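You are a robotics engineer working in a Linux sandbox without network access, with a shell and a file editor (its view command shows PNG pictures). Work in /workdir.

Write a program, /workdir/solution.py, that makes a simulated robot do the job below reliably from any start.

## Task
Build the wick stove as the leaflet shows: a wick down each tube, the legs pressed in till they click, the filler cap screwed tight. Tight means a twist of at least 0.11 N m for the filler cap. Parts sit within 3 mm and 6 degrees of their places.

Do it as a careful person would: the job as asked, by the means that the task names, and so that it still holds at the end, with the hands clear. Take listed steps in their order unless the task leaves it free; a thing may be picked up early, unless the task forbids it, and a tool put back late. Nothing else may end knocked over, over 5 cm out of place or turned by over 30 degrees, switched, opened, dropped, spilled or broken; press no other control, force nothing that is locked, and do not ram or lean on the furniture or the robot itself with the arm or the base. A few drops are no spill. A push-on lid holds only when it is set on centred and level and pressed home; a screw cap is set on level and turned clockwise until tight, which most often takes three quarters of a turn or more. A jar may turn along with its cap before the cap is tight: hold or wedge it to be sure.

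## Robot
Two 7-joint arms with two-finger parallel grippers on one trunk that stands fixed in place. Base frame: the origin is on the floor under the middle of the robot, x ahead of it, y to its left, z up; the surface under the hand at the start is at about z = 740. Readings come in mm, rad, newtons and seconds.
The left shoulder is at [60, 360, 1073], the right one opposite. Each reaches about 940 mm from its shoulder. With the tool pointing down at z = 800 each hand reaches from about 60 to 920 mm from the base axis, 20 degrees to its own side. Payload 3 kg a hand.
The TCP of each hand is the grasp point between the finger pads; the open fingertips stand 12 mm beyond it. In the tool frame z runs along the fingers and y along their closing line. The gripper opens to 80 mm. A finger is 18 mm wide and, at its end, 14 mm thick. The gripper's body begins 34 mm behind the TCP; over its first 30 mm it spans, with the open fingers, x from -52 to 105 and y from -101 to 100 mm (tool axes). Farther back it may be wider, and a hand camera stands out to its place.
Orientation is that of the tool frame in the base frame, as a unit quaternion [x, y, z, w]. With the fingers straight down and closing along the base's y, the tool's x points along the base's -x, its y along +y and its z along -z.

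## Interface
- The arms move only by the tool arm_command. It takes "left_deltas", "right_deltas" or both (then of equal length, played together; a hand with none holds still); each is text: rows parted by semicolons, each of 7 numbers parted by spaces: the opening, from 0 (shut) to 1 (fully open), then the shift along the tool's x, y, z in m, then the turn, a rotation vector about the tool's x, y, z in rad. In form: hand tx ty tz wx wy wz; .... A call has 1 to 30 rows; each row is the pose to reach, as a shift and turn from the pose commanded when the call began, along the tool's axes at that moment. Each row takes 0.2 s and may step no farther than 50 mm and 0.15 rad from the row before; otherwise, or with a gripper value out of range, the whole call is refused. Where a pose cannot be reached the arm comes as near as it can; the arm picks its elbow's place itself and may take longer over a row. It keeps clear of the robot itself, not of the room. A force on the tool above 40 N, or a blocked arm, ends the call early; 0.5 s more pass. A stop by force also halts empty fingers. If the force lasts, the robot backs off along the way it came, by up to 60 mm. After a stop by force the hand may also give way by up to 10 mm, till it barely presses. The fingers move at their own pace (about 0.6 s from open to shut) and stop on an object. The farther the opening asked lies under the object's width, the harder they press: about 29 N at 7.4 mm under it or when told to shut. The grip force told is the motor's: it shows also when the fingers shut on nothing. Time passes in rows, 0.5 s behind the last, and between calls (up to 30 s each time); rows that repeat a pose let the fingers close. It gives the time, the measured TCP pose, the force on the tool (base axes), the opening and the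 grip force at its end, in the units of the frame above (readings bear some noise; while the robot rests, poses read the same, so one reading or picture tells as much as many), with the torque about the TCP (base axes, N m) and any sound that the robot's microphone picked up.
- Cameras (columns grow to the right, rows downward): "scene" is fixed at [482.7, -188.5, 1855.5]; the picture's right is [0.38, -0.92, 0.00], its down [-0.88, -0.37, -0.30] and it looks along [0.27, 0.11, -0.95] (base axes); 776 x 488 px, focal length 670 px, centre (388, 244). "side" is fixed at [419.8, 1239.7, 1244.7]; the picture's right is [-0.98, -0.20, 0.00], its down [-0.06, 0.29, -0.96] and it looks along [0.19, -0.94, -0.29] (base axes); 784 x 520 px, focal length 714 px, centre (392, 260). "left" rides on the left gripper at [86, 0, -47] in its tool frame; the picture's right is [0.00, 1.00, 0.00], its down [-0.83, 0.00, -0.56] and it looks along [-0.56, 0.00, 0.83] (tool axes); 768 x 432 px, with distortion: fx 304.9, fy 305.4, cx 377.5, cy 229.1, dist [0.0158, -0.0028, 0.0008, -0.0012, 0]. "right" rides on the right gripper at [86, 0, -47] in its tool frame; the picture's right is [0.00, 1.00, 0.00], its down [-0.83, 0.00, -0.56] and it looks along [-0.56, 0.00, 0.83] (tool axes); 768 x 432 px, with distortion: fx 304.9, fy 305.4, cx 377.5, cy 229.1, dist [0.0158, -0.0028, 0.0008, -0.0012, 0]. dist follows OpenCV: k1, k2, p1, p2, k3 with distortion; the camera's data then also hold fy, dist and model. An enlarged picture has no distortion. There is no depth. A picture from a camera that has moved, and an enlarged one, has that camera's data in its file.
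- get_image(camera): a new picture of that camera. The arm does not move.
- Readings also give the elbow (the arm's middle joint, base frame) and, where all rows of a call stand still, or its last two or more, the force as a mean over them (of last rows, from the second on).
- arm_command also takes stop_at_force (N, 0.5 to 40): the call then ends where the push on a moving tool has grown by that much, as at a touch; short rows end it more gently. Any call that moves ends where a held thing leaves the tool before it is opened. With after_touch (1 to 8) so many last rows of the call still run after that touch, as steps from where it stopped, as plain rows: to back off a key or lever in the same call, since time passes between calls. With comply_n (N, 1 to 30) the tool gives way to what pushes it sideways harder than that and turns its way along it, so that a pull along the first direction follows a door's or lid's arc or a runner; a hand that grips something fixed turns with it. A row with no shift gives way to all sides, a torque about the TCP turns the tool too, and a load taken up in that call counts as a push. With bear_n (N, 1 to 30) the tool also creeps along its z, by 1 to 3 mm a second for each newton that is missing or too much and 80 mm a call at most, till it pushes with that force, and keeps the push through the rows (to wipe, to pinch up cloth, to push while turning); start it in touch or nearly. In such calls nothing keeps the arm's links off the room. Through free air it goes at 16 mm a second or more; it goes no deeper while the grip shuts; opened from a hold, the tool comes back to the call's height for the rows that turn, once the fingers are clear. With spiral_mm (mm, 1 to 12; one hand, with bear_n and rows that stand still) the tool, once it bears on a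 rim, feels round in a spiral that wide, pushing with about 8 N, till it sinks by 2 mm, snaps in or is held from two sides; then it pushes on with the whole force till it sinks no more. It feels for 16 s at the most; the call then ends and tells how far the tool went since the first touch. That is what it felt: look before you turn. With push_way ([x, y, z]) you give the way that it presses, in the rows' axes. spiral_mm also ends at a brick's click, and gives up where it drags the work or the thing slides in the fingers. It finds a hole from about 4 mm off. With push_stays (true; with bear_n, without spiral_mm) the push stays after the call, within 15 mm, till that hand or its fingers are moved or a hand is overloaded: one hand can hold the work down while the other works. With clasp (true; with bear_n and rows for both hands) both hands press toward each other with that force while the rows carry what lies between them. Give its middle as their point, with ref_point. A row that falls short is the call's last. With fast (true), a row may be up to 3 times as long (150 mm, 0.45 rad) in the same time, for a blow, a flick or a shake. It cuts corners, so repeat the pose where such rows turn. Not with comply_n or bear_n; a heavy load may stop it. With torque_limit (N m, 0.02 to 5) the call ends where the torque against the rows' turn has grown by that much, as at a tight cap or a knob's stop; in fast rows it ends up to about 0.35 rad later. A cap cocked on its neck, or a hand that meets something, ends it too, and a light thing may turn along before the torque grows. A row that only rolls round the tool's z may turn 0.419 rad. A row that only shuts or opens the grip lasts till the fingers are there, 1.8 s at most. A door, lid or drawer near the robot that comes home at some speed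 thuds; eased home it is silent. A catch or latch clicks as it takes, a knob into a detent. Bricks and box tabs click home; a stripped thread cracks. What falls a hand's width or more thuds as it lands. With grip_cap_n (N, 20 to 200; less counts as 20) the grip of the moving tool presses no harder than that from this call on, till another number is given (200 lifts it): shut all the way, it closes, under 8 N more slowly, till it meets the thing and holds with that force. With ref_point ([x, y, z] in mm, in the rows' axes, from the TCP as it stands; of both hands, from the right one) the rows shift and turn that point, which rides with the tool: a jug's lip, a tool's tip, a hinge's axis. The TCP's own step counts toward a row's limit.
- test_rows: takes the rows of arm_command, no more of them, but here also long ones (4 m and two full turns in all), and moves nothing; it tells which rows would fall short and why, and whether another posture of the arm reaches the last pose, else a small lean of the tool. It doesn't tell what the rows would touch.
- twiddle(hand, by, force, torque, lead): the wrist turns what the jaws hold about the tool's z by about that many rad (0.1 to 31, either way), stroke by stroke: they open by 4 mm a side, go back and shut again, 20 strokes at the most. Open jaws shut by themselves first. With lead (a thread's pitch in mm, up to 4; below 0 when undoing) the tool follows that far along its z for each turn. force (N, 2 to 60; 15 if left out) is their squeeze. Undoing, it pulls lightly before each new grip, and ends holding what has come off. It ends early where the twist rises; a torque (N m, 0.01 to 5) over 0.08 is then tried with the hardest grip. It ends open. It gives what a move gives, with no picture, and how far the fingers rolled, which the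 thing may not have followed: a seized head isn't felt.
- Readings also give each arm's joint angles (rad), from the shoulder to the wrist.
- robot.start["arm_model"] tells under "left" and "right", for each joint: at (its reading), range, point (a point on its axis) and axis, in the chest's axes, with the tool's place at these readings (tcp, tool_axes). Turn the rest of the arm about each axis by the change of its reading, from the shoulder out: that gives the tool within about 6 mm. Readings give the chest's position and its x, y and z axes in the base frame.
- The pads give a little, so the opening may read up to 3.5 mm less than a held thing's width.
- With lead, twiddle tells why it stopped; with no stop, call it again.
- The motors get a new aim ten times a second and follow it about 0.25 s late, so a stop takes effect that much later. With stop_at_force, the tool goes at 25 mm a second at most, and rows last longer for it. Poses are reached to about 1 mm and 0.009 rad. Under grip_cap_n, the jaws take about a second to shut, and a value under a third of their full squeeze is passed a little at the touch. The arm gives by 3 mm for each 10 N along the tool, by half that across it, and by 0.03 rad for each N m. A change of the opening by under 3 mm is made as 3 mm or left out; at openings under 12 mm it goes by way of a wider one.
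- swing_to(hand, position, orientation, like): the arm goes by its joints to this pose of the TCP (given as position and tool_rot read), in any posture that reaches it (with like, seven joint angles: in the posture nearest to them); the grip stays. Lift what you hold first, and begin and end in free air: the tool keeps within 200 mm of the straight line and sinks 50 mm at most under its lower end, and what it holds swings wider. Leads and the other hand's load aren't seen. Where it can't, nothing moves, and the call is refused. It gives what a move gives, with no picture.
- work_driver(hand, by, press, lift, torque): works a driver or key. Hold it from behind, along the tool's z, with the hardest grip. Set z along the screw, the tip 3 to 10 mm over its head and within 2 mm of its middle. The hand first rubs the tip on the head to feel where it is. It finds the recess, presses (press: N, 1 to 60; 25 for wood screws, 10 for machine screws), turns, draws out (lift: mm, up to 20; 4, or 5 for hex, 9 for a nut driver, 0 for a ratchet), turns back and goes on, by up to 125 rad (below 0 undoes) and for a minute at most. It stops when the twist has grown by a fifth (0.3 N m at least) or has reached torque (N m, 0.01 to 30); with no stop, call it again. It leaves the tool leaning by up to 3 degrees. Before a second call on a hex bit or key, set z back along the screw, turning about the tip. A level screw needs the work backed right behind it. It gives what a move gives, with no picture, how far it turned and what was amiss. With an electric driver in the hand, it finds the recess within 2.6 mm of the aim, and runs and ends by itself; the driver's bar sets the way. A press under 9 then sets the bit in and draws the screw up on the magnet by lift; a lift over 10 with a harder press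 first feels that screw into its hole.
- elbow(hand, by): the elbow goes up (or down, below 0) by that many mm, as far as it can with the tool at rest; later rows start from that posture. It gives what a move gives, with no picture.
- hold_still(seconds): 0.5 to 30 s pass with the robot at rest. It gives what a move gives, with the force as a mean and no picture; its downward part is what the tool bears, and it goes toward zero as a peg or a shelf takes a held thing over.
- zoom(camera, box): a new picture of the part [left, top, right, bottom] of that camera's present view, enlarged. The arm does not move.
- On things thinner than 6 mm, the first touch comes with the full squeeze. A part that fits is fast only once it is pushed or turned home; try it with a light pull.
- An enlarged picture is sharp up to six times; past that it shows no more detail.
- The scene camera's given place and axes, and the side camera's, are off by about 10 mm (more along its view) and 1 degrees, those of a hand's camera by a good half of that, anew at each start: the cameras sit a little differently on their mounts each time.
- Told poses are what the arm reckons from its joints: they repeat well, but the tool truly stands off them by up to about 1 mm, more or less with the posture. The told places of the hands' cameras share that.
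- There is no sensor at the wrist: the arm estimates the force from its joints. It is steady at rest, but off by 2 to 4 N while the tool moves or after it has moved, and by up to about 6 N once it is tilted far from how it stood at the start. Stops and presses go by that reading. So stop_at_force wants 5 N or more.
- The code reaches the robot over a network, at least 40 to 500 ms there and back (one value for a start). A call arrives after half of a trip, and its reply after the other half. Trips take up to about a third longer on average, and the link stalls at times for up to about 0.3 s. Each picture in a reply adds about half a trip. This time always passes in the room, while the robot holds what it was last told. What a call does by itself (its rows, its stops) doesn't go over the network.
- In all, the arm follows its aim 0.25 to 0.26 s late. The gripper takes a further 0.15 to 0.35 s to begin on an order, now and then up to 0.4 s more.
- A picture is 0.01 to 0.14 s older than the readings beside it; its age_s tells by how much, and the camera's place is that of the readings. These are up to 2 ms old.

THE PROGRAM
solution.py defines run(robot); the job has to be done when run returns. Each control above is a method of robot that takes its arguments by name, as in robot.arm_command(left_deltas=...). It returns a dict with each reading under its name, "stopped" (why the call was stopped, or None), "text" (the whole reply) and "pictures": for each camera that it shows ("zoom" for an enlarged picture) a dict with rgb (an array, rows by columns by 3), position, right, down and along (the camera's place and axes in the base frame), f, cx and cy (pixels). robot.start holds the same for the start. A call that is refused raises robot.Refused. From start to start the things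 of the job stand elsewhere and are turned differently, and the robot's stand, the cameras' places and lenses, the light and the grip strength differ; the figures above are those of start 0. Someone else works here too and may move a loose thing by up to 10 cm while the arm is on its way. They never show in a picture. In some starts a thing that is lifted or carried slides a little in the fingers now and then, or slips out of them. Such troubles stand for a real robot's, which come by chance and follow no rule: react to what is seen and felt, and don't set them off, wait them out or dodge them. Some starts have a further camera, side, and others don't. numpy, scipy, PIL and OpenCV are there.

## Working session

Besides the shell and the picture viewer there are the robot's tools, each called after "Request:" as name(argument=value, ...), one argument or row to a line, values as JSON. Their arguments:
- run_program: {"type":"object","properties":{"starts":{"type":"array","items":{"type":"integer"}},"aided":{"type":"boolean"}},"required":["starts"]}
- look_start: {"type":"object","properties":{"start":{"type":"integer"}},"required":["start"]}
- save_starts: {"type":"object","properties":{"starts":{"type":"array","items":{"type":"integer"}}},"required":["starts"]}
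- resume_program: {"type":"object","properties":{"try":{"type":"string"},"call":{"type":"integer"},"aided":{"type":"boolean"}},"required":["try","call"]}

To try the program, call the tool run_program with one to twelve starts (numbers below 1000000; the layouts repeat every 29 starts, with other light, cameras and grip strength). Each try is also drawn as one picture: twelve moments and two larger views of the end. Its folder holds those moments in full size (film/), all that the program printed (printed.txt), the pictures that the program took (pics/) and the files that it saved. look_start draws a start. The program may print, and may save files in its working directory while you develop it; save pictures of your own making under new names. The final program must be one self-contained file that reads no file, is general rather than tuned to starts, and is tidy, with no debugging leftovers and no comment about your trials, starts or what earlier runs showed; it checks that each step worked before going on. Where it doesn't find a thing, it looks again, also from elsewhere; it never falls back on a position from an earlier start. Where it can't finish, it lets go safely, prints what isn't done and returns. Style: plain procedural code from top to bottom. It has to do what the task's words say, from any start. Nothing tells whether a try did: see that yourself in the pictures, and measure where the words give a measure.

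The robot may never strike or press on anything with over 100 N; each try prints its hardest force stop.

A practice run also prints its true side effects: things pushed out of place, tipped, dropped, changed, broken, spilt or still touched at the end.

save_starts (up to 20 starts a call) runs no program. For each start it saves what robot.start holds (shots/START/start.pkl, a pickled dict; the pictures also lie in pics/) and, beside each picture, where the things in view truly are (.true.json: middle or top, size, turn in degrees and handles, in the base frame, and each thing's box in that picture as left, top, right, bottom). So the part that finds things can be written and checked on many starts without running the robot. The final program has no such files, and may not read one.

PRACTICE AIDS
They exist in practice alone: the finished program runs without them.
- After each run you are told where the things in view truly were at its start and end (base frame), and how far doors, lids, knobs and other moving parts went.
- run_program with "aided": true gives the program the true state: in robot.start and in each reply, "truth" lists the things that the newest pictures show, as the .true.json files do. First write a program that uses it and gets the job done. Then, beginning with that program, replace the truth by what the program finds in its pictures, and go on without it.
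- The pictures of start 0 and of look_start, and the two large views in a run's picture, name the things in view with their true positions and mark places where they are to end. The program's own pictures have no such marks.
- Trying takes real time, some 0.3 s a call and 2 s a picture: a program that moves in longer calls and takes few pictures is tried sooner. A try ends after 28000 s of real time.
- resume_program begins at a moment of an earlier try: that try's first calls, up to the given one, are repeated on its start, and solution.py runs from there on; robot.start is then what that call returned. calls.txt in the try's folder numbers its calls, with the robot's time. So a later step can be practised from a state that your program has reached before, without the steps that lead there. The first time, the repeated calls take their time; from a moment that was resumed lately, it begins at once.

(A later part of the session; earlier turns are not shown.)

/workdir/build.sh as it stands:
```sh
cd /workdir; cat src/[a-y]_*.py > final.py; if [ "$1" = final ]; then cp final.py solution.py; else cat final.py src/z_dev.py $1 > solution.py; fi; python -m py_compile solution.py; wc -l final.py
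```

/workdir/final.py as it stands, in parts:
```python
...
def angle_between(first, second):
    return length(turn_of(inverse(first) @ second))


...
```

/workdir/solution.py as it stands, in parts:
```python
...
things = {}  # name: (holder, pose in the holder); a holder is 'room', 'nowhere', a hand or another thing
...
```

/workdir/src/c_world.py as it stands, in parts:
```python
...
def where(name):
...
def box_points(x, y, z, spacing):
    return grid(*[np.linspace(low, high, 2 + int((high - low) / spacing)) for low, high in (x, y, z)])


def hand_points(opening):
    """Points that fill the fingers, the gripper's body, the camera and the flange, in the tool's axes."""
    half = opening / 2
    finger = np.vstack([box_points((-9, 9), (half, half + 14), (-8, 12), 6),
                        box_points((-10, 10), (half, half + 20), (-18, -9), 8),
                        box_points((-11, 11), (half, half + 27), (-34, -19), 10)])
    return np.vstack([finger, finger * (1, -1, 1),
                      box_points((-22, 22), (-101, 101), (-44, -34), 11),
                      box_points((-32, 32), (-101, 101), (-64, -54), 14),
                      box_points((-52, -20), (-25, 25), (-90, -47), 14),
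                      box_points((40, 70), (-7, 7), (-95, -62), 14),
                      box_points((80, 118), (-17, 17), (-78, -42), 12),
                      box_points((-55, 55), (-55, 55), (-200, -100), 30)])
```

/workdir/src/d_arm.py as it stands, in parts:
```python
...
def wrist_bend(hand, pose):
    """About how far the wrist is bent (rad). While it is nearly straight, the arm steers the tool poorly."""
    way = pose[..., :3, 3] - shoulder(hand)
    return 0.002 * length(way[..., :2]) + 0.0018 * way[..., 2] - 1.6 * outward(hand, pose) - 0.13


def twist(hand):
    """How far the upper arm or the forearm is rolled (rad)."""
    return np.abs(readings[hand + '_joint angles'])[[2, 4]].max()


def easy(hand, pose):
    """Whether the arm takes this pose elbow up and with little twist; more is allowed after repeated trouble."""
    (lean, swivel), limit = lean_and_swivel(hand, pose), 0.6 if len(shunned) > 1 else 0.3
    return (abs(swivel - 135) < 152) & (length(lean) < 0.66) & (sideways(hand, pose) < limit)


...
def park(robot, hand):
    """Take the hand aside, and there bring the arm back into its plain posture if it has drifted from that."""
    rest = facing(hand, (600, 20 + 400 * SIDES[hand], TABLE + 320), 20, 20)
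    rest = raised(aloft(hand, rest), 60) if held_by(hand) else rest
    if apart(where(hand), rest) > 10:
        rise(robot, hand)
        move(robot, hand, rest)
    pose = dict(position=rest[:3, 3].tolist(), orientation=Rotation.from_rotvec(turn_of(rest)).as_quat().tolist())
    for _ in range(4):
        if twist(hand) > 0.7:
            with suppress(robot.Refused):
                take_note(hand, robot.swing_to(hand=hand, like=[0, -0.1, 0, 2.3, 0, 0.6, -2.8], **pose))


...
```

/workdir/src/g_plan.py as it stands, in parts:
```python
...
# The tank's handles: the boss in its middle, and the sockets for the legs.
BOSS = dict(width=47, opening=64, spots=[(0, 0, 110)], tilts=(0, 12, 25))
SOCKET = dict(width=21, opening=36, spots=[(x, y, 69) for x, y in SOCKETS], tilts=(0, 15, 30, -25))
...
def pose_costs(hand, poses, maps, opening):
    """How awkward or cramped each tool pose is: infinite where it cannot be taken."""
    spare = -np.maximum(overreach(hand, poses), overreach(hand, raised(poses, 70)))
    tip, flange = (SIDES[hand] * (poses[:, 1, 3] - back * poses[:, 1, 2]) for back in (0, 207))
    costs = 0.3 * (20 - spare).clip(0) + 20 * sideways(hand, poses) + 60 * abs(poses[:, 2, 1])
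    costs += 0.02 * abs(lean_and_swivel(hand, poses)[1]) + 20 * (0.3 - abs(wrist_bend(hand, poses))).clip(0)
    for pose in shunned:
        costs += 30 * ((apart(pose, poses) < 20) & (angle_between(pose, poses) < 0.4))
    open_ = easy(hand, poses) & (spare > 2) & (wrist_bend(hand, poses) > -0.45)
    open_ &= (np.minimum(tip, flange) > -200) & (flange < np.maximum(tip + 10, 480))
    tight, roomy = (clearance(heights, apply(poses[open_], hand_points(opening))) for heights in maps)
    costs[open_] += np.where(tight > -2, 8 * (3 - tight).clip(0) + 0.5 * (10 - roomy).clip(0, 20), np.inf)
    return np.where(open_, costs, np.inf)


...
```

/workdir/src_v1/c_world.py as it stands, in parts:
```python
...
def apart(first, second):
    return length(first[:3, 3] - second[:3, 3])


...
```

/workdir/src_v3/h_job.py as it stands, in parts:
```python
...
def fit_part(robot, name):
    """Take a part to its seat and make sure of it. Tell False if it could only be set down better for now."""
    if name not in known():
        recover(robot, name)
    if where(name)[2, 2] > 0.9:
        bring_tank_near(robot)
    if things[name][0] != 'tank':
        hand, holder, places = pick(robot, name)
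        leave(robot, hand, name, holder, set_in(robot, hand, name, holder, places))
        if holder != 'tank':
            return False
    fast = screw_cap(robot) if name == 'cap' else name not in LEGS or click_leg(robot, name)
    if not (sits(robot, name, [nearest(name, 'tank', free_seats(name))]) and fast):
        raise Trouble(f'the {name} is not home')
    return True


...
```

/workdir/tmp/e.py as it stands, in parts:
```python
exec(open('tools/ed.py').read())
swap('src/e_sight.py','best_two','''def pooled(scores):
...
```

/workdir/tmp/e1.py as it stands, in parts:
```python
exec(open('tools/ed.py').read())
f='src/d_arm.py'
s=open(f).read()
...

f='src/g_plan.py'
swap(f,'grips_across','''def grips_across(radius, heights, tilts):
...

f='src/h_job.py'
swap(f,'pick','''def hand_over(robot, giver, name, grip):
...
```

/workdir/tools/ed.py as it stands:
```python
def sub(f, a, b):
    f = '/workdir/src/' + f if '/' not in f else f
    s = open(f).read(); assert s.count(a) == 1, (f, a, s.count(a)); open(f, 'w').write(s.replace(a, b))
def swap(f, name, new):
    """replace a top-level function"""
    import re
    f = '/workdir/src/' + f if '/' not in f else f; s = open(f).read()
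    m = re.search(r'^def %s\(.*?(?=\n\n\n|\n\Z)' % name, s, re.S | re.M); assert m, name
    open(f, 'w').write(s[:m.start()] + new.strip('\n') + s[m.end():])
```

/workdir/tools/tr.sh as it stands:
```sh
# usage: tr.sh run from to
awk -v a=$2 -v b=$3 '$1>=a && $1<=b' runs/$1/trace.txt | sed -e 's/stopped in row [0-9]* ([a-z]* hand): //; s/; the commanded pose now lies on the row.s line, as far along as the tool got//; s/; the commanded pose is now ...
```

```bash
cd /workdir && cp -r src src_v4 && python - <<'E'
exec(open('tools/ed.py').read())
sub('g_plan.py', "spots=[(0, 0, 110)]", "spots=[(0, 0, 108.5)]")
sub('c_world.py', "box_points((-22, 22), (-101, 101), (-44, -34), 11)", "box_points((-22, 22), (-101, 101), (-41, -34), 8)")
sub('c_world.py', "box_points((40, 70), (-7, 7), (-95, -62), 14)", "box_points((40, 70), (-7, 7), (-95, -62), 8)")
sub('c_world.py', "box_points((80, 118), (-17, 17), (-78, -42), 12)", "box_points((78, 118), (-19, 19), (-78, -42), 8)")
sub('d_arm.py', "    if apart(where(hand), rest) > 10:\n", "    if apart(where(hand), rest) > 10 and twist(hand) < 2.75:\n")
sub('g_plan.py', """    for pose in shunned:
        costs += 30 * ((apart(pose, poses) < 20) & (angle_between(pose, poses) < 0.4))
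    open_ = easy(hand, poses) & (spare > 2) & (wrist_bend(hand, poses) > -0.45)
""", """    failures = sum((apart(pose, poses) < 20) & (angle_between(pose, poses) < 0.4) for pose in shunned)
    open_ = easy(hand, poses) & (spare > 2) & (wrist_bend(hand, poses) > -0.45) & (failures < 4)
""")
sub('g_plan.py', "    return np.where(open_, costs, np.inf)", "    return np.where(open_, costs + 30 * failures, np.inf)")
E
bash build.sh; cat tools/mc.py; cat runs/037_start31/printed.txt | cut -c1-150
```

```text
1532 final.py
# Monte Carlo of the planner alone, with ideal execution
import os; os.environ['OMP_NUM_THREADS']=os.environ['OPENBLAS_NUM_THREADS']='1'
import sys,pickle,glob,json; sys.path.insert(0,'/workdir')
import final as F, numpy as np, cv2, multiprocessing as mp
cv2.setNumThreads(1)
R=pickle.load(open('/workdir/runs/026_start94/plans.pkl','rb'))[0]['readings']
TN={'tank': 'stove tank', 'ring': 'pan ring', 'large sleeve': 'large burner sleeve', 'small sleeve': 'small burner sleeve','cap': 'filler cap', 'leg block': 'leg block', 'wick block': 'wick block'}
RAD={'tank':119,'ring':108,'large sleeve':57,'small sleeve':28,'cap':16}
def layout(i):
    T={}
    for f in glob.glob(f'/workdir/shots/{i}/pics/*.true.json'):
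        d=json.load(open(f))
        for t in (d if isinstance(d,list) else d['things']): T[t['name']]=t
    return {n:[*T[v]['centre'][:2],np.radians(T[v]['yaw'])] for n,v in TN.items()}
def foot(n,p):
    if n in RAD: return np.c_[F.polar(RAD[n],np.arange(0,360,10))]+p[:2]
    x,y=(70,28) if n=='leg block' else (62,40)
    return F.apply(F.upright(p[0],p[1],0,p[2]),[(x,y,0),(-x,y,0),(-x,-y,0),(x,-y,0)])[:,:2]
def free(L,n,p):
    a=foot(n,np.array(p)); c=a.mean(0); a=np.float32(a+F.unit(a-c)*12)
    if a[:,0].min()<520 or a[:,1].min()<-545 or a[:,0].max()>1020: return False
    return all(cv2.intersectConvexConvex(a,np.float32(foot(m,np.array(q))))[0]<=0 for m,q in L.items() if m!=n)
slides=[]
def slide_tank(robot,spot):
    s=F.plan_slide(spot,F.BOSS) or F.plan_slide(spot,F.SOCKET)
    if s: F.note('tank',s[3][-1]); slides.append(('B' if s[1] is F.BOSS else 'S')+str(len(F.held_by('tank'))))
    return bool(s)
F.slide_tank=slide_tank
def drag(robot,name):
    for shift in F.ways_out(name)[:30]:
        if F.plan_drag(name,shift): F.note(name,F.frame(shift)@F.where(name)); slides.append('D:'+name); return
    raise Stop('no drag')
F.drag=drag
class Stop(Exception): pass
info={}
def pick(robot,name):
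    c=F.plan(name)
    for _ in range(4):
        if not c:
            F.make_room(None,name); F.note(name,F.where(name),'room'); c=F.plan(name)
    if not c: raise Stop('no grip')
    hand,grip,nxt,holder,places=c
    info.update(hand=F.other_hand(hand) if nxt is not None else hand,grip=grip if nxt is None else nxt); 
    if nxt is not None: slides.append('H:'+name)
    if holder!='tank': slides.append('R:'+name)
    return hand,holder,places
def set_in(robot,hand,name,holder,places):
    costs=F.pose_costs(info['hand'],F.where(holder)@places@info['grip'],F.obstacle_maps(name),F.PARTS[F.kind(name)]['opening'])
    g=F.where(holder)@places[costs.argmin()]@info['grip']
    info['spare']=min(info['spare'],(round(-max(F.overreach(info['hand'],g),F.overreach(info['hand'],F.raised(g,70)))),name))
    info['tilt']+=F.length(g[:2,2])>0.45
    return places[costs.argmin()]
def leave(robot,hand,name,holder,place): F.things[name]=holder,place; F.heard.add('snap')
def sits(robot,name,seats): F.things[name]='tank',seats[0]; return True
def screw(robot):
    F.things['cap'] = 'tank', F.raised(F.PARTS['cap']['seats'][0], F.PARTS['cap']['above'])
    try: hand,sweep=F.grasp_on_tank(None,'cap',[F.cap_grips(s) for s in (np.pi/2,.9,.5)])
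    except F.Trouble: raise Stop('no screw')
    if sweep<1.5: slides.append('sweep%.1f'%sweep)
    return True
F.pick,F.set_in,F.leave,F.sits,F.screw_cap,F.grasp=pick,set_in,leave,sits,screw,lambda *a:True
def one(seed):
    rng=np.random.default_rng(seed); L=layout(seed%15); slides.clear(); info.update(spare=(999,''),tilt=0)
    for n in ('tank','ring'): L[n][2]=rng.uniform(-np.pi,np.pi)
    moved=rng.choice(list(L)+['tank','tank'])
    for n,amount in [(m,25) for m in L]+[(moved,100)]*(seed%2):
        for _ in range(50):
            p=[*(np.array(L[n][:2])+F.polar(rng.uniform(.4,1)*amount,rng.uniform(0,360))),L[n][2]]
            if free(L,n,p): L[n]=p; break
    F.readings.update(R); F.things.clear(); F.shunned.clear()
    F.things.update({n:('room',F.upright(p[0],p[1],740,p[2])) for n,p in L.items()})
    F.things.update({n:('wick block',F.upright(x,y,6)) for n,(x,y) in zip(F.WICKS,F.WICK_HOLES)})
    F.things.update({n:('leg block',F.upright(x,y,6)) for n,(x,y) in zip(F.LEGS,F.LEG_HOLES)})
    t0=F.where('tank')[:2,3].round().tolist()
    try:
        for name in F.ORDER:
            if not any(F.fit_part(None,name) for _ in range(3)): raise Stop('no seat')
    except Stop as e:
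        return seed,False,str(e),name,F.middle(name).round().tolist(),str(moved)*(seed%2),t0,F.where('tank')[:2,3].round().tolist(),list(slides)
    return seed,True,list(slides),info['spare'],info['tilt']
if __name__=='__main__':
    import collections
    with mp.Pool() as P: out=P.map(one,eval(sys.argv[1]),1)
    for o in out:
        if not o[1]: print(o)
    ok=[o for o in out if o[1]]
    print(len(ok),'of',len(out),collections.Counter(x for o in ok for x in o[2]).most_common(),'steep/try %.2f'%np.mean([o[4] for o in ok]))
#45 the fingers did not get hold of the tank
#79 TOPPLED cap
#211 TOPPLED wick 1
#235 dragged wick 1 [704.0, 124.0, 744.0] true-est [ 3.59703571 -0.87019196 -0.08459593]
#235 the wick 1 was too cramped to grip
#253 mirror wick 1 False
#262 the fingers did not get hold of the wick 1
#290 the fingers did not get hold of the wick 1
#318 the fingers did not get hold of the wick 1
#346 the fingers did not get hold of the wick 1
#374 the fingers did not get hold of the wick 1
#402 the fingers did not get hold of the wick 1
#430 the fingers did not get hold of the wick 1
#458 the fingers did not get hold of the wick 1
#486 the fingers did not get hold of the wick 1
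#514 the fingers did not get hold of the wick 1
#516 Not done: wick 1, wick 2, wick 3, wick 4, wick 5, wick 6, small sleeve, large sleeve, leg 1, leg 2, leg 3, ring
#516 cpu 281 s, 161 views
```

```bash
cd /workdir && nproc && time python tools/mc.py "list(range(0,100))" 2>&1 | cut -c1-400 | tail
```

```text
2
100 of 100 [('B0', 107), ('B1', 9), ('sweep0.9', 4), ('D:cap', 2), ('S9', 2), ('S0', 2)] steep/try 0.99
real	3m44.212s
user	7m4.946s
sys	0m14.863s
```

```bash
cd /workdir && time python tools/mcf.py 2>&1 | cut -c1-300 | tail -12; bash build.sh dev/lay.py
```

```text
11 False wick 6 ([737, 115, 744], [-0.4, 0.9, 0.0]) D X X X 032_start117
15 False cap ([606, -336, 756], [-0.8, -0.6, 0.0]) D X X X 032_start118
55 False wick 1 ([713, 136, 744], [-0.6, -0.8, 0.0]) B1 X X X 032_start129
115 False wick 1 ([756, 212, 744], [0.7, -0.7, 0.0]) D X X X 035_start46
168 False wick 6 ([751, 328, 744], [-0.5, 0.9, 0.0]) D X X X 036_start41
175 False wick 3 ([710, 194, 744], [0.3, 1.0, 0.0]) X X X 036_start42
cap 55 of 56 [('r Ht', 25), ('B0 r Ht', 11), ('D r Ht', 10), ('r Ht sweep0.9', 4), ('X r Ht', 3), ('B0 D r Ht', 2)] side>.3: 6
wick 51 of 56 [('Ht', 34), ('D Ht', 10), ('r Ht', 5), ('X D D D D r Ht', 1), ('D r Ht', 1)] side>.3: 0
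leg 56 of 56 [('Ht', 29), ('r Ht', 22), ('D Ht', 2), ('S10 Ht', 2), ('D r Ht', 1)] side>.3: 1
small sleeve 16 of 16 [('Ht', 10), ('r Ht', 5), ('D r Ht', 1)] side>.3: 0
1532 final.py
real	2m48.709s
user	5m6.571s
sys	0m10.289s
```

Request:
run_program(
  starts=[31,33],
  aided=true,
)

```text
start 31: the program ran to its end; ended at 2529 s after 962 calls; force stops 0; side effects: none; picture: runs/038_start31/film.png
truly, at the start (base frame, mm): stove tank middle [821.0, -12.0, 792.0], turned -98.0 degrees; cotton wick middle [575.0, 209.0, 777.0], turned -93.0 degrees; cotton wick middle [615.0, 207.0, 777.0], turned -93.0 degrees; cotton wick middle [573.0, 169.0, 777.0], turned -93.0 degrees; cotton wick middle [613.0, 167.0, 777.0], turned -93.0 degrees; cotton wick middle [571.0, 129.0, 777.0], turned -93.0 degrees; cotton wick middle [611.0, 127.0, 777.0], turned -93.0 degrees; small burner sleeve middle [700.0, 451.0, 776.0], turned -32.0 degrees; large burner sleeve middle [830.0, 232.0, 775.0], turned -124.0 degrees; pan ring middle [811.0, -387.0, 755.0], turned 147.0 degrees; filler cap middle [591.0, -392.0, 751.0], turned 2.0 degrees; stove leg middle [618.0, -178.0, 811.0], turned -94.0 degrees; stove leg middle [615.0, -223.0, 811.0], turned -94.0 degrees; stove leg middle [613.0, -268.0, 811.0], turned -94.0 degrees; wick block middle [593.0, 168.0, 753.0], turned -93.0 degrees; leg block middle [615.0, -223.0, 755.0], turned -94.0 degrees
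truly, at the end (base frame, mm): stove tank middle [716.0, -34.0, 792.0], turned -141.0 degrees; cotton wick middle [575.0, 209.0, 777.0], turned -93.0 degrees; cotton wick middle [615.0, 207.0, 777.0], turned -93.0 degrees; cotton wick middle [573.0, 169.0, 777.0], turned -93.0 degrees; cotton wick middle [613.0, 167.0, 777.0], turned -93.0 degrees; cotton wick middle [571.0, 129.0, 777.0], turned -93.0 degrees; cotton wick middle [710.0, 7.0, 821.0], turned -115.0 degrees; small burner sleeve middle [717.0, -35.0, 871.0], turned 119.0 degrees; large burner sleeve middle [830.0, 232.0, 775.0], turned -124.0 degrees; pan ring middle [811.0, -387.0, 755.0], turned 147.0 degrees; filler cap middle [655.0, 41.0, 823.0], turned -53.0 degrees; stove leg middle [616.0, -180.0, 811.0], turned -93.0 degrees; stove leg middle [614.0, -225.0, 811.0], turned -93.0 degrees; stove leg middle [694.0, 106.0, 745.0], turned -66.0 degrees; leg block middle [614.0, -225.0, 755.0], turned -93.0 degrees; wick block middle [593.0, 168.0, 753.0], turned -93.0 degrees
#66 TOPPLED cap
#250 TOPPLED wick 1
#275 dragged wick 1 [587.0, 282.0, 744.0] true-est [ 2.3072492  -1.6947941  -0.05548948]
#275 the wick 1 was too cramped to grip
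#294 mirror wick 1 False
#342 TOPPLED small sleeve
#367 dragged small sleeve [571.0, 313.0, 768.0] true-est [ 3.33684193e+00  2.12370753e+00 -1.00695321e-03]
#367 the small sleeve was too cramped to grip
#384 mirror small sleeve True
#469 TOPPLED leg 1
#509 no hand gets at the leg 1
#510 mirror leg 1 False
#520 the leg 1 was too cramped to grip
#551 the leg 1 was too cramped to grip
#602 the leg 1 was too cramped to grip
#643 the leg 1 was too cramped to grip
#696 the leg 1 was too cramped to grip
#748 the leg 1 was too cramped to grip
#801 the leg 1 was too cramped to grip
#853 the leg 1 was too cramped to grip
#905 the leg 1 was too cramped to grip
#947 the leg 1 was too cramped to grip
#962 Not done: leg 1, leg 2, leg 3, small sleeve, large sleeve, ring
#962 cpu 498 s, 293 views

start 33: the program ran to its end; ended at 1146 s after 454 calls; force stops 0; side effects: none; picture: runs/038_start33/film.png
truly, at the start (base frame, mm): stove tank middle [795.0, -43.0, 792.0], turned -18.0 degrees; cotton wick middle [632.0, 245.0, 777.0], turned -63.0 degrees; cotton wick middle [668.0, 264.0, 777.0], turned -63.0 degrees; cotton wick middle [651.0, 210.0, 777.0], turned -63.0 degrees; cotton wick middle [686.0, 228.0, 777.0], turned -63.0 degrees; cotton wick middle [669.0, 174.0, 777.0], turned -63.0 degrees; cotton wick middle [705.0, 193.0, 777.0], turned -63.0 degrees; small burner sleeve middle [771.0, 405.0, 776.0], turned 21.0 degrees; large burner sleeve middle [910.0, 224.0, 775.0], turned -103.0 degrees; pan ring middle [817.0, -448.0, 755.0], turned 3.0 degrees; filler cap middle [576.0, 36.0, 751.0], turned 41.0 degrees; stove leg middle [648.0, -281.0, 811.0], turned -113.0 degrees; stove leg middle [630.0, -322.0, 811.0], turned -113.0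 degrees; stove leg middle [612.0, -364.0, 811.0], turned -113.0 degrees; leg block middle [630.0, -322.0, 755.0], turned -113.0 degrees; wick block middle [668.0, 219.0, 753.0], turned -63.0 degrees
truly, at the end (base frame, mm): stove tank middle [735.0, -42.0, 792.0], turned -2.0 degrees; cotton wick middle [716.0, -6.0, 822.0], turned 4.0 degrees; cotton wick middle [667.0, 263.0, 777.0], turned -63.0 degrees; cotton wick middle [650.0, 209.0, 777.0], turned -63.0 degrees; cotton wick middle [686.0, 228.0, 777.0], turned -63.0 degrees; cotton wick middle [668.0, 174.0, 777.0], turned -63.0 degrees; cotton wick middle [704.0, 192.0, 777.0], turned -63.0 degrees; small burner sleeve middle [936.0, 141.0, 776.0], turned -7.0 degrees; large burner sleeve middle [910.0, 225.0, 775.0], turned -103.0 degrees; pan ring middle [817.0, -448.0, 755.0], turned 3.0 degrees; filler cap middle [732.0, -139.0, 823.0], turned 75.0 degrees; stove leg middle [648.0, -281.0, 811.0], turned -113.0 degrees; stove leg middle [630.0, -322.0, 811.0], turned -113.0 degrees; stove leg middle [612.0, -364.0, 811.0], turned -113.0 degrees; leg block middle [630.0, -322.0, 755.0], turned -113.0 degrees; wick block middle [668.0, 219.0, 753.0], turned -63.0 degrees
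#54 TOPPLED cap
#206 TOPPLED wick 1
#230 dragged wick 1 [585.0, 156.0, 744.0] true-est [ 4.3401986  -2.02681783 -0.02133748]
#230 the wick 1 was too cramped to grip
#248 mirror wick 1 False
#290 cannot access local variable 'place' where it is not associated with a value
#348 dragged small sleeve [936.0, 140.0, 774.0] true-est None
#348 the small sleeve was too cramped to grip
#370 the small sleeve was too cramped to grip
#392 the small sleeve was too cramped to grip
#414 the small sleeve was too cramped to grip
#436 the small sleeve was too cramped to grip
#453 no hand gets at the small sleeve
#453 no hand gets at the small sleeve
#453 no hand gets at the small sleeve
#453 no hand gets at the small sleeve
#453 no hand gets at the small sleeve
#453 no hand gets at the small sleeve
#454 Not done: small sleeve, large sleeve, leg 1, leg 2, leg 3, ring
#454 cpu 373 s, 130 views
```

```bash
cd /workdir && grep -E "truly|find_fallen|drag|slide_tank|PRINT|plan" runs/038_start31/trace.txt | awk '$1>=465 && $1<=700' | sed -e 's/stopped in row [0-9]* ([a-z]* hand): //; s/; the commanded.*//; s/q \[[^]]*\]//' | cut -c1-190
```

```text
469 1139.2 PRINT TOPPLED leg 1
474 1147.5 slide_tank/grasp/move l [721.6, 58.1, 927.8] F [-3.5, 2.8, 2.0] Mz -0.13 w 36.0 g 0.1  
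475 1151.1 slide_tank/grasp/feel l [722.0, 58.2, 809.6] F [-1.0, 1.9, 0.6] Mz -0.02 w 36.0 g 0.1  
476 1157.7 slide_tank/grasp/set_jaws l [721.6, 58.0, 809.2] F [-1.9, 0.5, 0.5] Mz -0.1 w 20.6 g 37.2  
477 1159.4 bring_tank_near/slide_tank l [702.0, 63.0, 809.3] F [0.2, 2.2, 0.9] Mz 0.05 w 20.6 g 36.9  
478 1166.4 bring_tank_near/slide_tank/set_jaws l [701.8, 63.1, 809.3] F [-1.6, 1.4, -0.3] Mz -0.09 w 35.8 g 0.1  
484 1173.5 slide_tank/grasp/move l [701.2, 62.5, 928.2] F [-0.9, 2.7, 0.4] Mz -0.02 w 35.8 g 0.1  
485 1176.9 slide_tank/grasp/feel l [701.5, 62.4, 809.1] F [-2.5, 0.6, 2.3] Mz -0.07 w 35.8 g 0.0  
486 1183.7 slide_tank/grasp/set_jaws l [701.6, 62.6, 807.9] F [-2.9, 0.3, 2.4] Mz -0.15 w 20.6 g 36.9  
487 1185.3 bring_tank_near/slide_tank l [686.2, 68.5, 808.7] F [-1.6, 2.4, 1.5] Mz 0.06 w 20.6 g 36.3  
488 1192.2 bring_tank_near/slide_tank/set_jaws l [686.1, 68.7, 809.8] F [-2.1, 0.9, 1.2] Mz -0.12 w 35.8 g 0.0  
493 1201.9  truly [([694.0, 106.0, 745.0], 90)]
509 1244.9   find_fallen leg 1  at [694.0, 106.0, 745.0] tilt 90 true-est [0.4, 0.2, -0.3] tilt 90 26s
509 1244.9 PRINT no hand gets at the leg 1
510 1244.9 PRINT mirror leg 1 False
514 1261.9 slide_tank/grasp/move l [685.1, 68.7, 928.3] F [-1.4, 1.1, 1.7] Mz -0.14 w 35.8 g 0.0  
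515 1264.9 slide_tank/grasp/feel l [685.8, 69.3, 808.8] F [-1.2, 0.5, 0.3] Mz -0.01 w 35.8 g 0.1  
516 1271.7 slide_tank/grasp/set_jaws l [685.9, 69.4, 809.1] F [-1.4, 0.6, 0.6] Mz 0.02 w 20.4 g 37.1  
517 1273.5 make_room/make_room/slide_tank l [701.0, 44.7, 809.0] F [-0.4, 2.8, 2.0] Mz 0.08 w 20.2 g 36.9  
518 1280.4 make_room/slide_tank/set_jaws l [700.6, 43.4, 809.1] F [-1.5, -0.6, 1.6] Mz -0.08 w 36.0 g 0.0  
520 1284.3 PRINT the leg 1 was too cramped to grip
524 1291.1  truly [([694.0, 106.0, 745.0], 90)]
540 1332.5   find_fallen leg 1  at [693.0, 106.0, 746.0] tilt 90 true-est [0.6, 0.0, -0.8] tilt 90 25s
544 1347.2 slide_tank/grasp/move l [700.5, 45.5, 927.1] F [-1.2, 1.4, 0.0] Mz -0.02 w 36.0 g 0.0  
545 1351.0 slide_tank/grasp/feel l [701.1, 44.7, 808.9] F [0.0, 1.7, 0.1] Mz -0.03 w 36.0 g 0.0  
546 1357.7 slide_tank/grasp/set_jaws l [700.7, 44.8, 808.9] F [-1.4, 1.8, 0.1] Mz -0.07 w 20.4 g 37.1  
547 1359.5 make_room/make_room/slide_tank l [726.0, 25.0, 808.7] F [-2.3, 4.6, 1.0] Mz -0.06 w 19.9 g 36.7  
548 1366.5 make_room/slide_tank/set_jaws l [726.6, 24.5, 808.8] F [-1.8, 1.6, 0.3] Mz -0.1 w 36.0 g 0.1  
551 1370.6 PRINT the leg 1 was too cramped to grip
556 1376.6 slide_tank/grasp/move l [726.4, 25.2, 928.2] F [-2.1, 2.1, 1.6] Mz -0.08 w 36.0 g 0.1  
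557 1380.0 slide_tank/grasp/feel l [727.0, 25.4, 809.1] F [-1.9, 2.2, 0.7] Mz -0.05 w 36.0 g 0.1  
558 1386.8 slide_tank/grasp/set_jaws l [727.2, 25.9, 809.1] F [-1.3, 3.4, 1.1] Mz -0.16 w 20.4 g 36.7  
559 1388.6 bring_tank_near/slide_tank l [711.8, 39.0, 808.8] F [0.5, 0.3, 0.3] Mz 0.08 w 20.6 g 36.7  
560 1395.6 bring_tank_near/slide_tank/set_jaws l [711.5, 39.2, 808.7] F [-2.5, 2.0, 0.5] Mz -0.05 w 35.5 g 0.0  
566 1403.4 slide_tank/grasp/move l [710.9, 38.2, 928.2] F [-1.6, 1.3, 1.4] Mz -0.11 w 35.5 g 0.1  
567 1406.7 slide_tank/grasp/feel l [710.7, 37.5, 808.7] F [-1.9, 1.4, 0.3] Mz -0.07 w 35.5 g 0.1  
568 1413.5 slide_tank/grasp/set_jaws l [710.6, 37.6, 808.8] F [-2.2, 1.7, 0.0] Mz -0.09 w 20.9 g 36.9  
569 1415.2 bring_tank_near/slide_tank l [701.0, 52.9, 808.7] F [-0.4, -1.9, -1.0] Mz -0.13 w 20.6 g 37.7  
570 1422.2 bring_tank_near/slide_tank/set_jaws l [701.1, 52.9, 808.7] F [-2.1, 1.1, -1.1] Mz -0.21 w 35.8 g 0.1  
575 1432.8  truly [([694.0, 106.0, 745.0], 90)]
591 1471.9   find_fallen leg 1  at [693.0, 106.0, 746.0] tilt 90 true-est [0.7, 0.1, -0.7] tilt 90 24s
595 1486.3 slide_tank/grasp/move l [700.6, 53.2, 927.3] F [-1.2, 0.8, 0.2] Mz -0.15 w 36.0 g 0.1  
596 1489.3 slide_tank/grasp/feel l [701.2, 53.1, 809.3] F [-0.9, 0.8, 1.7] Mz -0.08 w 36.0 g 0.0  
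597 1496.1 slide_tank/grasp/set_jaws l [701.1, 53.3, 809.1] F [-0.9, 1.2, 2.7] Mz -0.04 w 20.4 g 37.3  
598 1497.9 make_room/make_room/slide_tank l [731.9, 33.0, 808.7] F [-2.8, 4.8, 2.1] Mz 0.02 w 19.7 g 36.8  
599 1504.9 make_room/slide_tank/set_jaws l [731.8, 32.5, 808.8] F [-1.0, 1.8, 0.9] Mz -0.05 w 35.8 g 0.1  
602 1508.8 PRINT the leg 1 was too cramped to grip
607 1514.6 slide_tank/grasp/move l [731.8, 33.4, 927.8] F [-2.4, 2.0, 1.3] Mz -0.05 w 35.8 g 0.1  
608 1518.0 slide_tank/grasp/feel l [732.2, 33.2, 809.3] F [-1.8, 1.8, 0.2] Mz -0.15 w 35.8 g 0.1  
609 1524.8 slide_tank/grasp/set_jaws l [732.2, 33.3, 809.3] F [-3.4, 3.1, 2.0] Mz -0.1 w 20.4 g 36.7  
610 1527.0 bring_tank_near/slide_tank l [717.4, 42.3, 809.2] F [1.4, -0.1, 2.4] Mz -0.08 w 20.6 g 37.0  
611 1534.0 bring_tank_near/slide_tank/set_jaws l [716.8, 42.6, 808.5] F [-2.8, 0.5, 2.0] Mz -0.21 w 35.5 g 0.1  
616 1543.5  truly [([694.0, 106.0, 745.0], 90)]
632 1586.5   find_fallen leg 1  at [693.0, 106.0, 746.0] tilt 90 true-est [0.6, 0.1, -0.8] tilt 90 24s
636 1600.6 slide_tank/grasp/move l [715.9, 42.0, 928.5] F [-2.0, 2.3, 2.2] Mz -0.05 w 35.8 g 0.1  
637 1603.5 slide_tank/grasp/feel l [716.4, 42.2, 808.4] F [-1.9, 1.3, 1.0] Mz -0.2 w 35.8 g 0.1  
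638 1610.3 slide_tank/grasp/set_jaws l [716.5, 42.5, 808.6] F [-2.0, 1.1, 1.4] Mz -0.08 w 20.4 g 36.8  
639 1612.1 make_room/make_room/slide_tank l [740.9, 22.8, 808.9] F [-2.0, 5.0, 1.0] Mz -0.02 w 19.9 g 36.8  
640 1619.0 make_room/slide_tank/set_jaws l [740.8, 22.4, 808.9] F [-1.2, 2.2, 0.9] Mz -0.15 w 36.0 g 0.1  
643 1623.6 PRINT the leg 1 was too cramped to grip
649 1634.5 slide_tank/grasp/move r [802.7, -129.1, 927.4] F [-1.1, 0.7, 0.7] Mz 0.08 w 36.0 g 0.2  
650 1638.1 slide_tank/grasp/feel r [801.1, -130.7, 808.7] F [-1.0, -1.0, -1.1] Mz 0.12 w 36.0 g 0.1  
651 1644.8 slide_tank/grasp/set_jaws r [801.2, -130.5, 809.1] F [-0.1, -0.2, -0.9] Mz 0.19 w 19.7 g 36.9  
652 1646.6 bring_tank_near/slide_tank r [792.7, -117.3, 808.9] F [2.6, -5.3, -1.1] Mz 0.2 w 19.4 g 37.2  
653 1653.6 bring_tank_near/slide_tank/set_jaws r [792.0, -114.5, 809.0] F [0.7, -2.0, -0.5] Mz 0.09 w 36.2 g 0.0  
659 1660.6 slide_tank/grasp/move r [792.8, -116.7, 929.1] F [-0.3, -0.4, -0.5] Mz 0.09 w 36.2 g 0.0  
660 1664.0 slide_tank/grasp/feel r [793.0, -117.6, 809.2] F [-2.1, -0.1, 1.0] Mz 0.14 w 36.2 g 0.0  
661 1670.8 slide_tank/grasp/set_jaws r [792.9, -117.6, 809.0] F [-2.4, -0.4, 0.9] Mz 0.37 w 19.4 g 36.9  
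662 1672.6 bring_tank_near/slide_tank r [779.2, -104.0, 808.7] F [1.9, -4.9, 0.3] Mz 0.09 w 19.2 g 37.4  
663 1679.5 bring_tank_near/slide_tank/set_jaws r [778.0, -101.9, 808.7] F [-0.4, -2.7, 0.4] Mz 0.18 w 36.2 g 0.1  
668 1687.9  truly [([694.0, 106.0, 745.0], 90)]
685 1735.0   find_fallen leg 1  at [693.0, 106.0, 746.0] tilt 90 true-est [0.7, 0.1, -0.7] tilt 90 25s
690 1752.7 slide_tank/grasp/move r [778.6, -104.2, 928.5] F [-0.2, -1.5, -0.4] Mz 0.14 w 36.0 g 0.0  
691 1755.7 slide_tank/grasp/feel r [779.5, -103.3, 809.2] F [-0.5, -0.5, 0.3] Mz 0.19 w 36.0 g 0.1  
692 1762.3 slide_tank/grasp/set_jaws r [779.5, -103.4, 808.9] F [-3.0, -2.9, 1.1] Mz 0.42 w 19.7 g 37.4  
693 1764.8 make_room/make_room/slide_tank r [809.1, -122.4, 808.8] F [-4.2, 1.9, -0.2] Mz 0.13 w 19.4 g 37.0  
694 1771.8 make_room/slide_tank/set_jaws r [809.4, -122.8, 809.0] F [-1.8, -0.5, -0.4] Mz 0.12 w 36.2 g 0.1  
696 1775.9 PRINT the leg 1 was too cramped to grip
```

View /workdir/runs/038_start31/film.png

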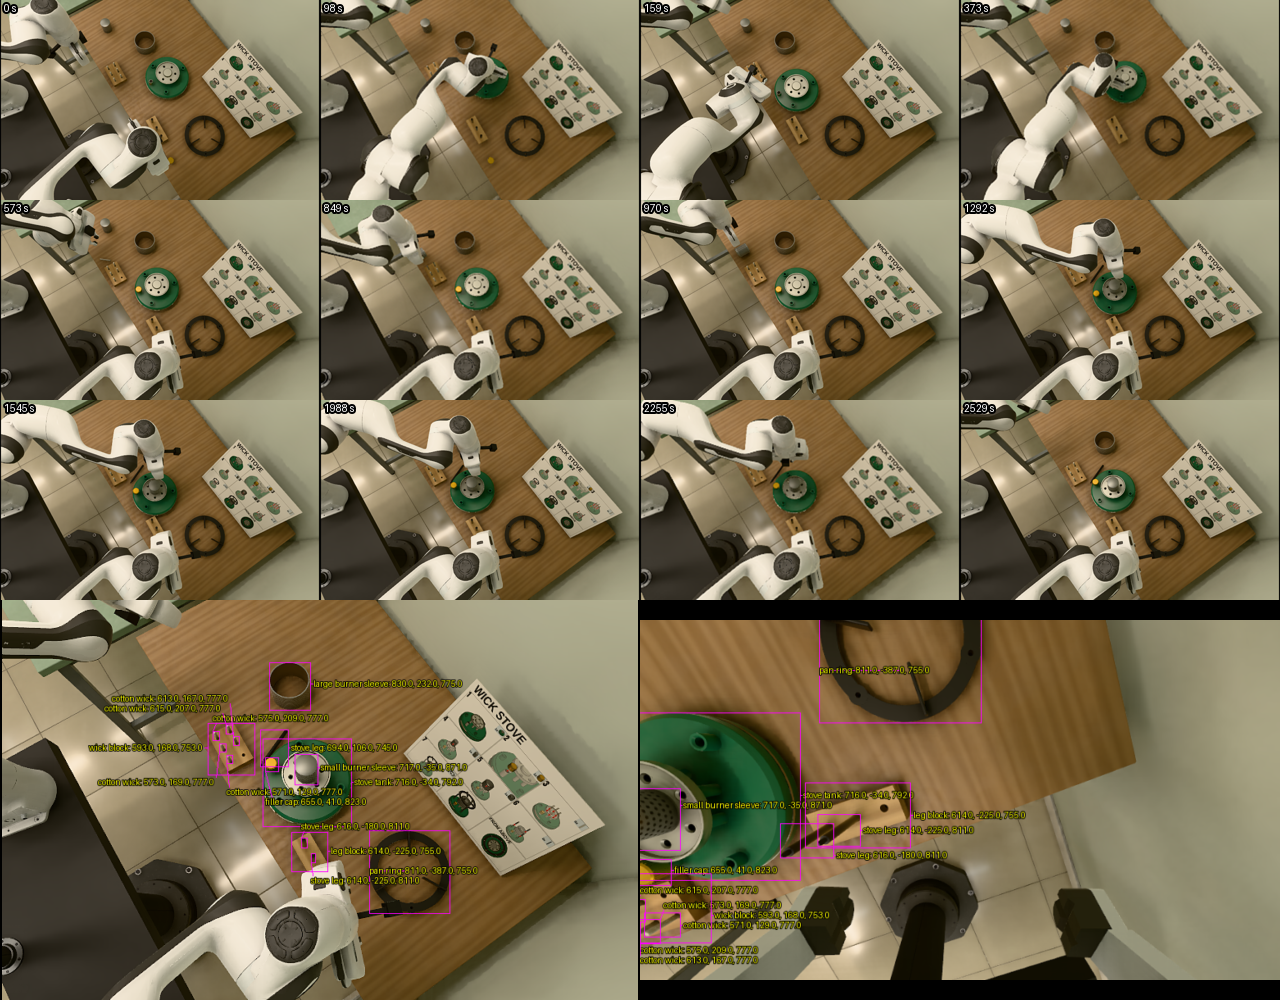

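```bash
cd /workdir && bash tools/tr.sh 038_start33 280 372 150 | grep -v "views_of\|park\|find/travel" | head -80
```

```text
281 627.3 grasp/travel/move l [770,406,915] F [-2,0,0] w 72.1 g 0.1 
282 629.7 settle small sleeve [1,60] at [771,405,776] tilt 0 true-est [0,-0,-0] tilt 0 0s
283 629.7 settleNB large sleeve [0.94,36] at [910,225,775] tilt 0 true-est [0,-1,-0] tilt 0 0s
283 629.7 settleNB wick block [0.92,287] at [668,219,753] tilt 0 true-est [-0,-0,0] tilt 0 0s
284 629.7 pick/grasp/move l [770,406,832] F [-1,0,-1] w 72.1 g 0.0 
285 633.3 settle small sleeve [1,59] at [770,405,776] tilt 0 true-est [0,-0,-0] tilt 0 0s
286 633.3 pick/grasp/feel l [769,405,790] F [-2,0,0] w 72.1 g 0.0 
287 637.8 pick/grasp/set_jaws l [769,405,790] F [-2,0,-0] w 55.9 g 29.0 
288 640.0 pick/move l [770,405,820] F [-0,0,-0] w 55.9 g 28.7 
289 641.7 rise/rise/move l [770,405,952] F [-1,-0,-0] w 55.9 g 29.1 
290 643.9 set_in/travel/move l [737,298,954] F [-2,0,1] w 35.9 g 0.1 STOP the held thing left the tool heard: thud
290 645.8 PRINT cannot access local variable 'place' where it is not associated with a value
291 645.8 free_hands/set_jaws l [737,298,953] F [-1,1,0] w 48.3 g 0.0 
292 648.1 rise/rise/move l [737,298,957] F [-0,0,0] w 48.3 g 0.0 
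293 649.2 truly [([936,138,776],180)]
301 659.7 search_fallen small sleeve 0.0 lost 13s
309 685.5 search_fallen small sleeve 0.0 lost 13s
317 711.2 search_fallen small sleeve 0.0 lost 12s
325 737.2 search_fallen small sleeve 0.0 lost 19s
333 767.0 search_fallen small sleeve 1.0 at [935,139,775] tilt 179 true-est [0,-0,0] tilt 180 14s
341 792.5 search_fallen small sleeve 1.0 at [936,140,775] tilt 178 true-est [-0,-2,0] tilt 180 10s
341 792.5 find_fallen small sleeve at [936,140,774] tilt 178 true-est [-0,-2,2] tilt 180 87s
342 792.5 drag/travel/move l [892,132,917] F [-0,0,1] w 0.0 g 21.0 
343 806.5 drag/travel/move l [891,129,850] F [-1,-1,0] w 0.0 g 21.0 
344 807.9 make_room/drag/feel l [893,131,819] F [-1,-0,3] w 0.0 g 20.9 STOP force
345 811.4 pick/make_room/drag l [879,104,817] F [-1,-0,1] w 0.0 g 20.9 
346 818.0 rise/rise/move l [878,104,952] F [-1,-1,0] w 0.0 g 21.1 
348 820.3 PRINT dragged small sleeve [936,140,774] true-est None
348 820.3 PRINT the small sleeve was too cramped to grip
349 820.3 truly []
357 831.1 search_fallen small sleeve 1.0 at [937,142,775] tilt 178 13s
365 854.7 search_fallen small sleeve 1.0 at [937,142,775] tilt 179 11s
365 854.7 find_fallen small sleeve at [937,142,774] tilt 179 25s
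366 854.7 drag/travel/move l [891,133,917] F [-2,0,0] w 0.0 g 22.8 
367 870.8 drag/travel/move l [892,132,850] F [-2,-1,1] w 0.0 g 22.3 
368 872.0 make_room/drag/feel l [891,133,813] F [-1,-0,0] w 0.0 g 22.3 
369 875.5 make_room/make_room/drag l [843,56,811] F [-1,-0,0] w 0.0 g 22.6 
370 881.4 rise/rise/move l [842,57,951] F [-0,-1,0] w 0.0 g 22.4 
370 883.9 PRINT the small sleeve was too cramped to grip
371 883.9 truly []
```

```bash
cd /workdir && python - <<'E'
exec(open('tools/ed.py').read())
sub('h_job.py', "    if where(name)[2, 2] > 0.9:\n        bring_tank_near", "    if where(name)[2, 2] > 0.9 and (things[name][0] != 'tank' or name == 'cap'):\n        bring_tank_near")
E
bash build.sh final; awk 'length>120' solution.py; cp solution.py tmp/final_b.py; python -m pyflakes solution.py 2>&1 | head
```

```text
1532 final.py
python3.13: No module named pyflakes
```

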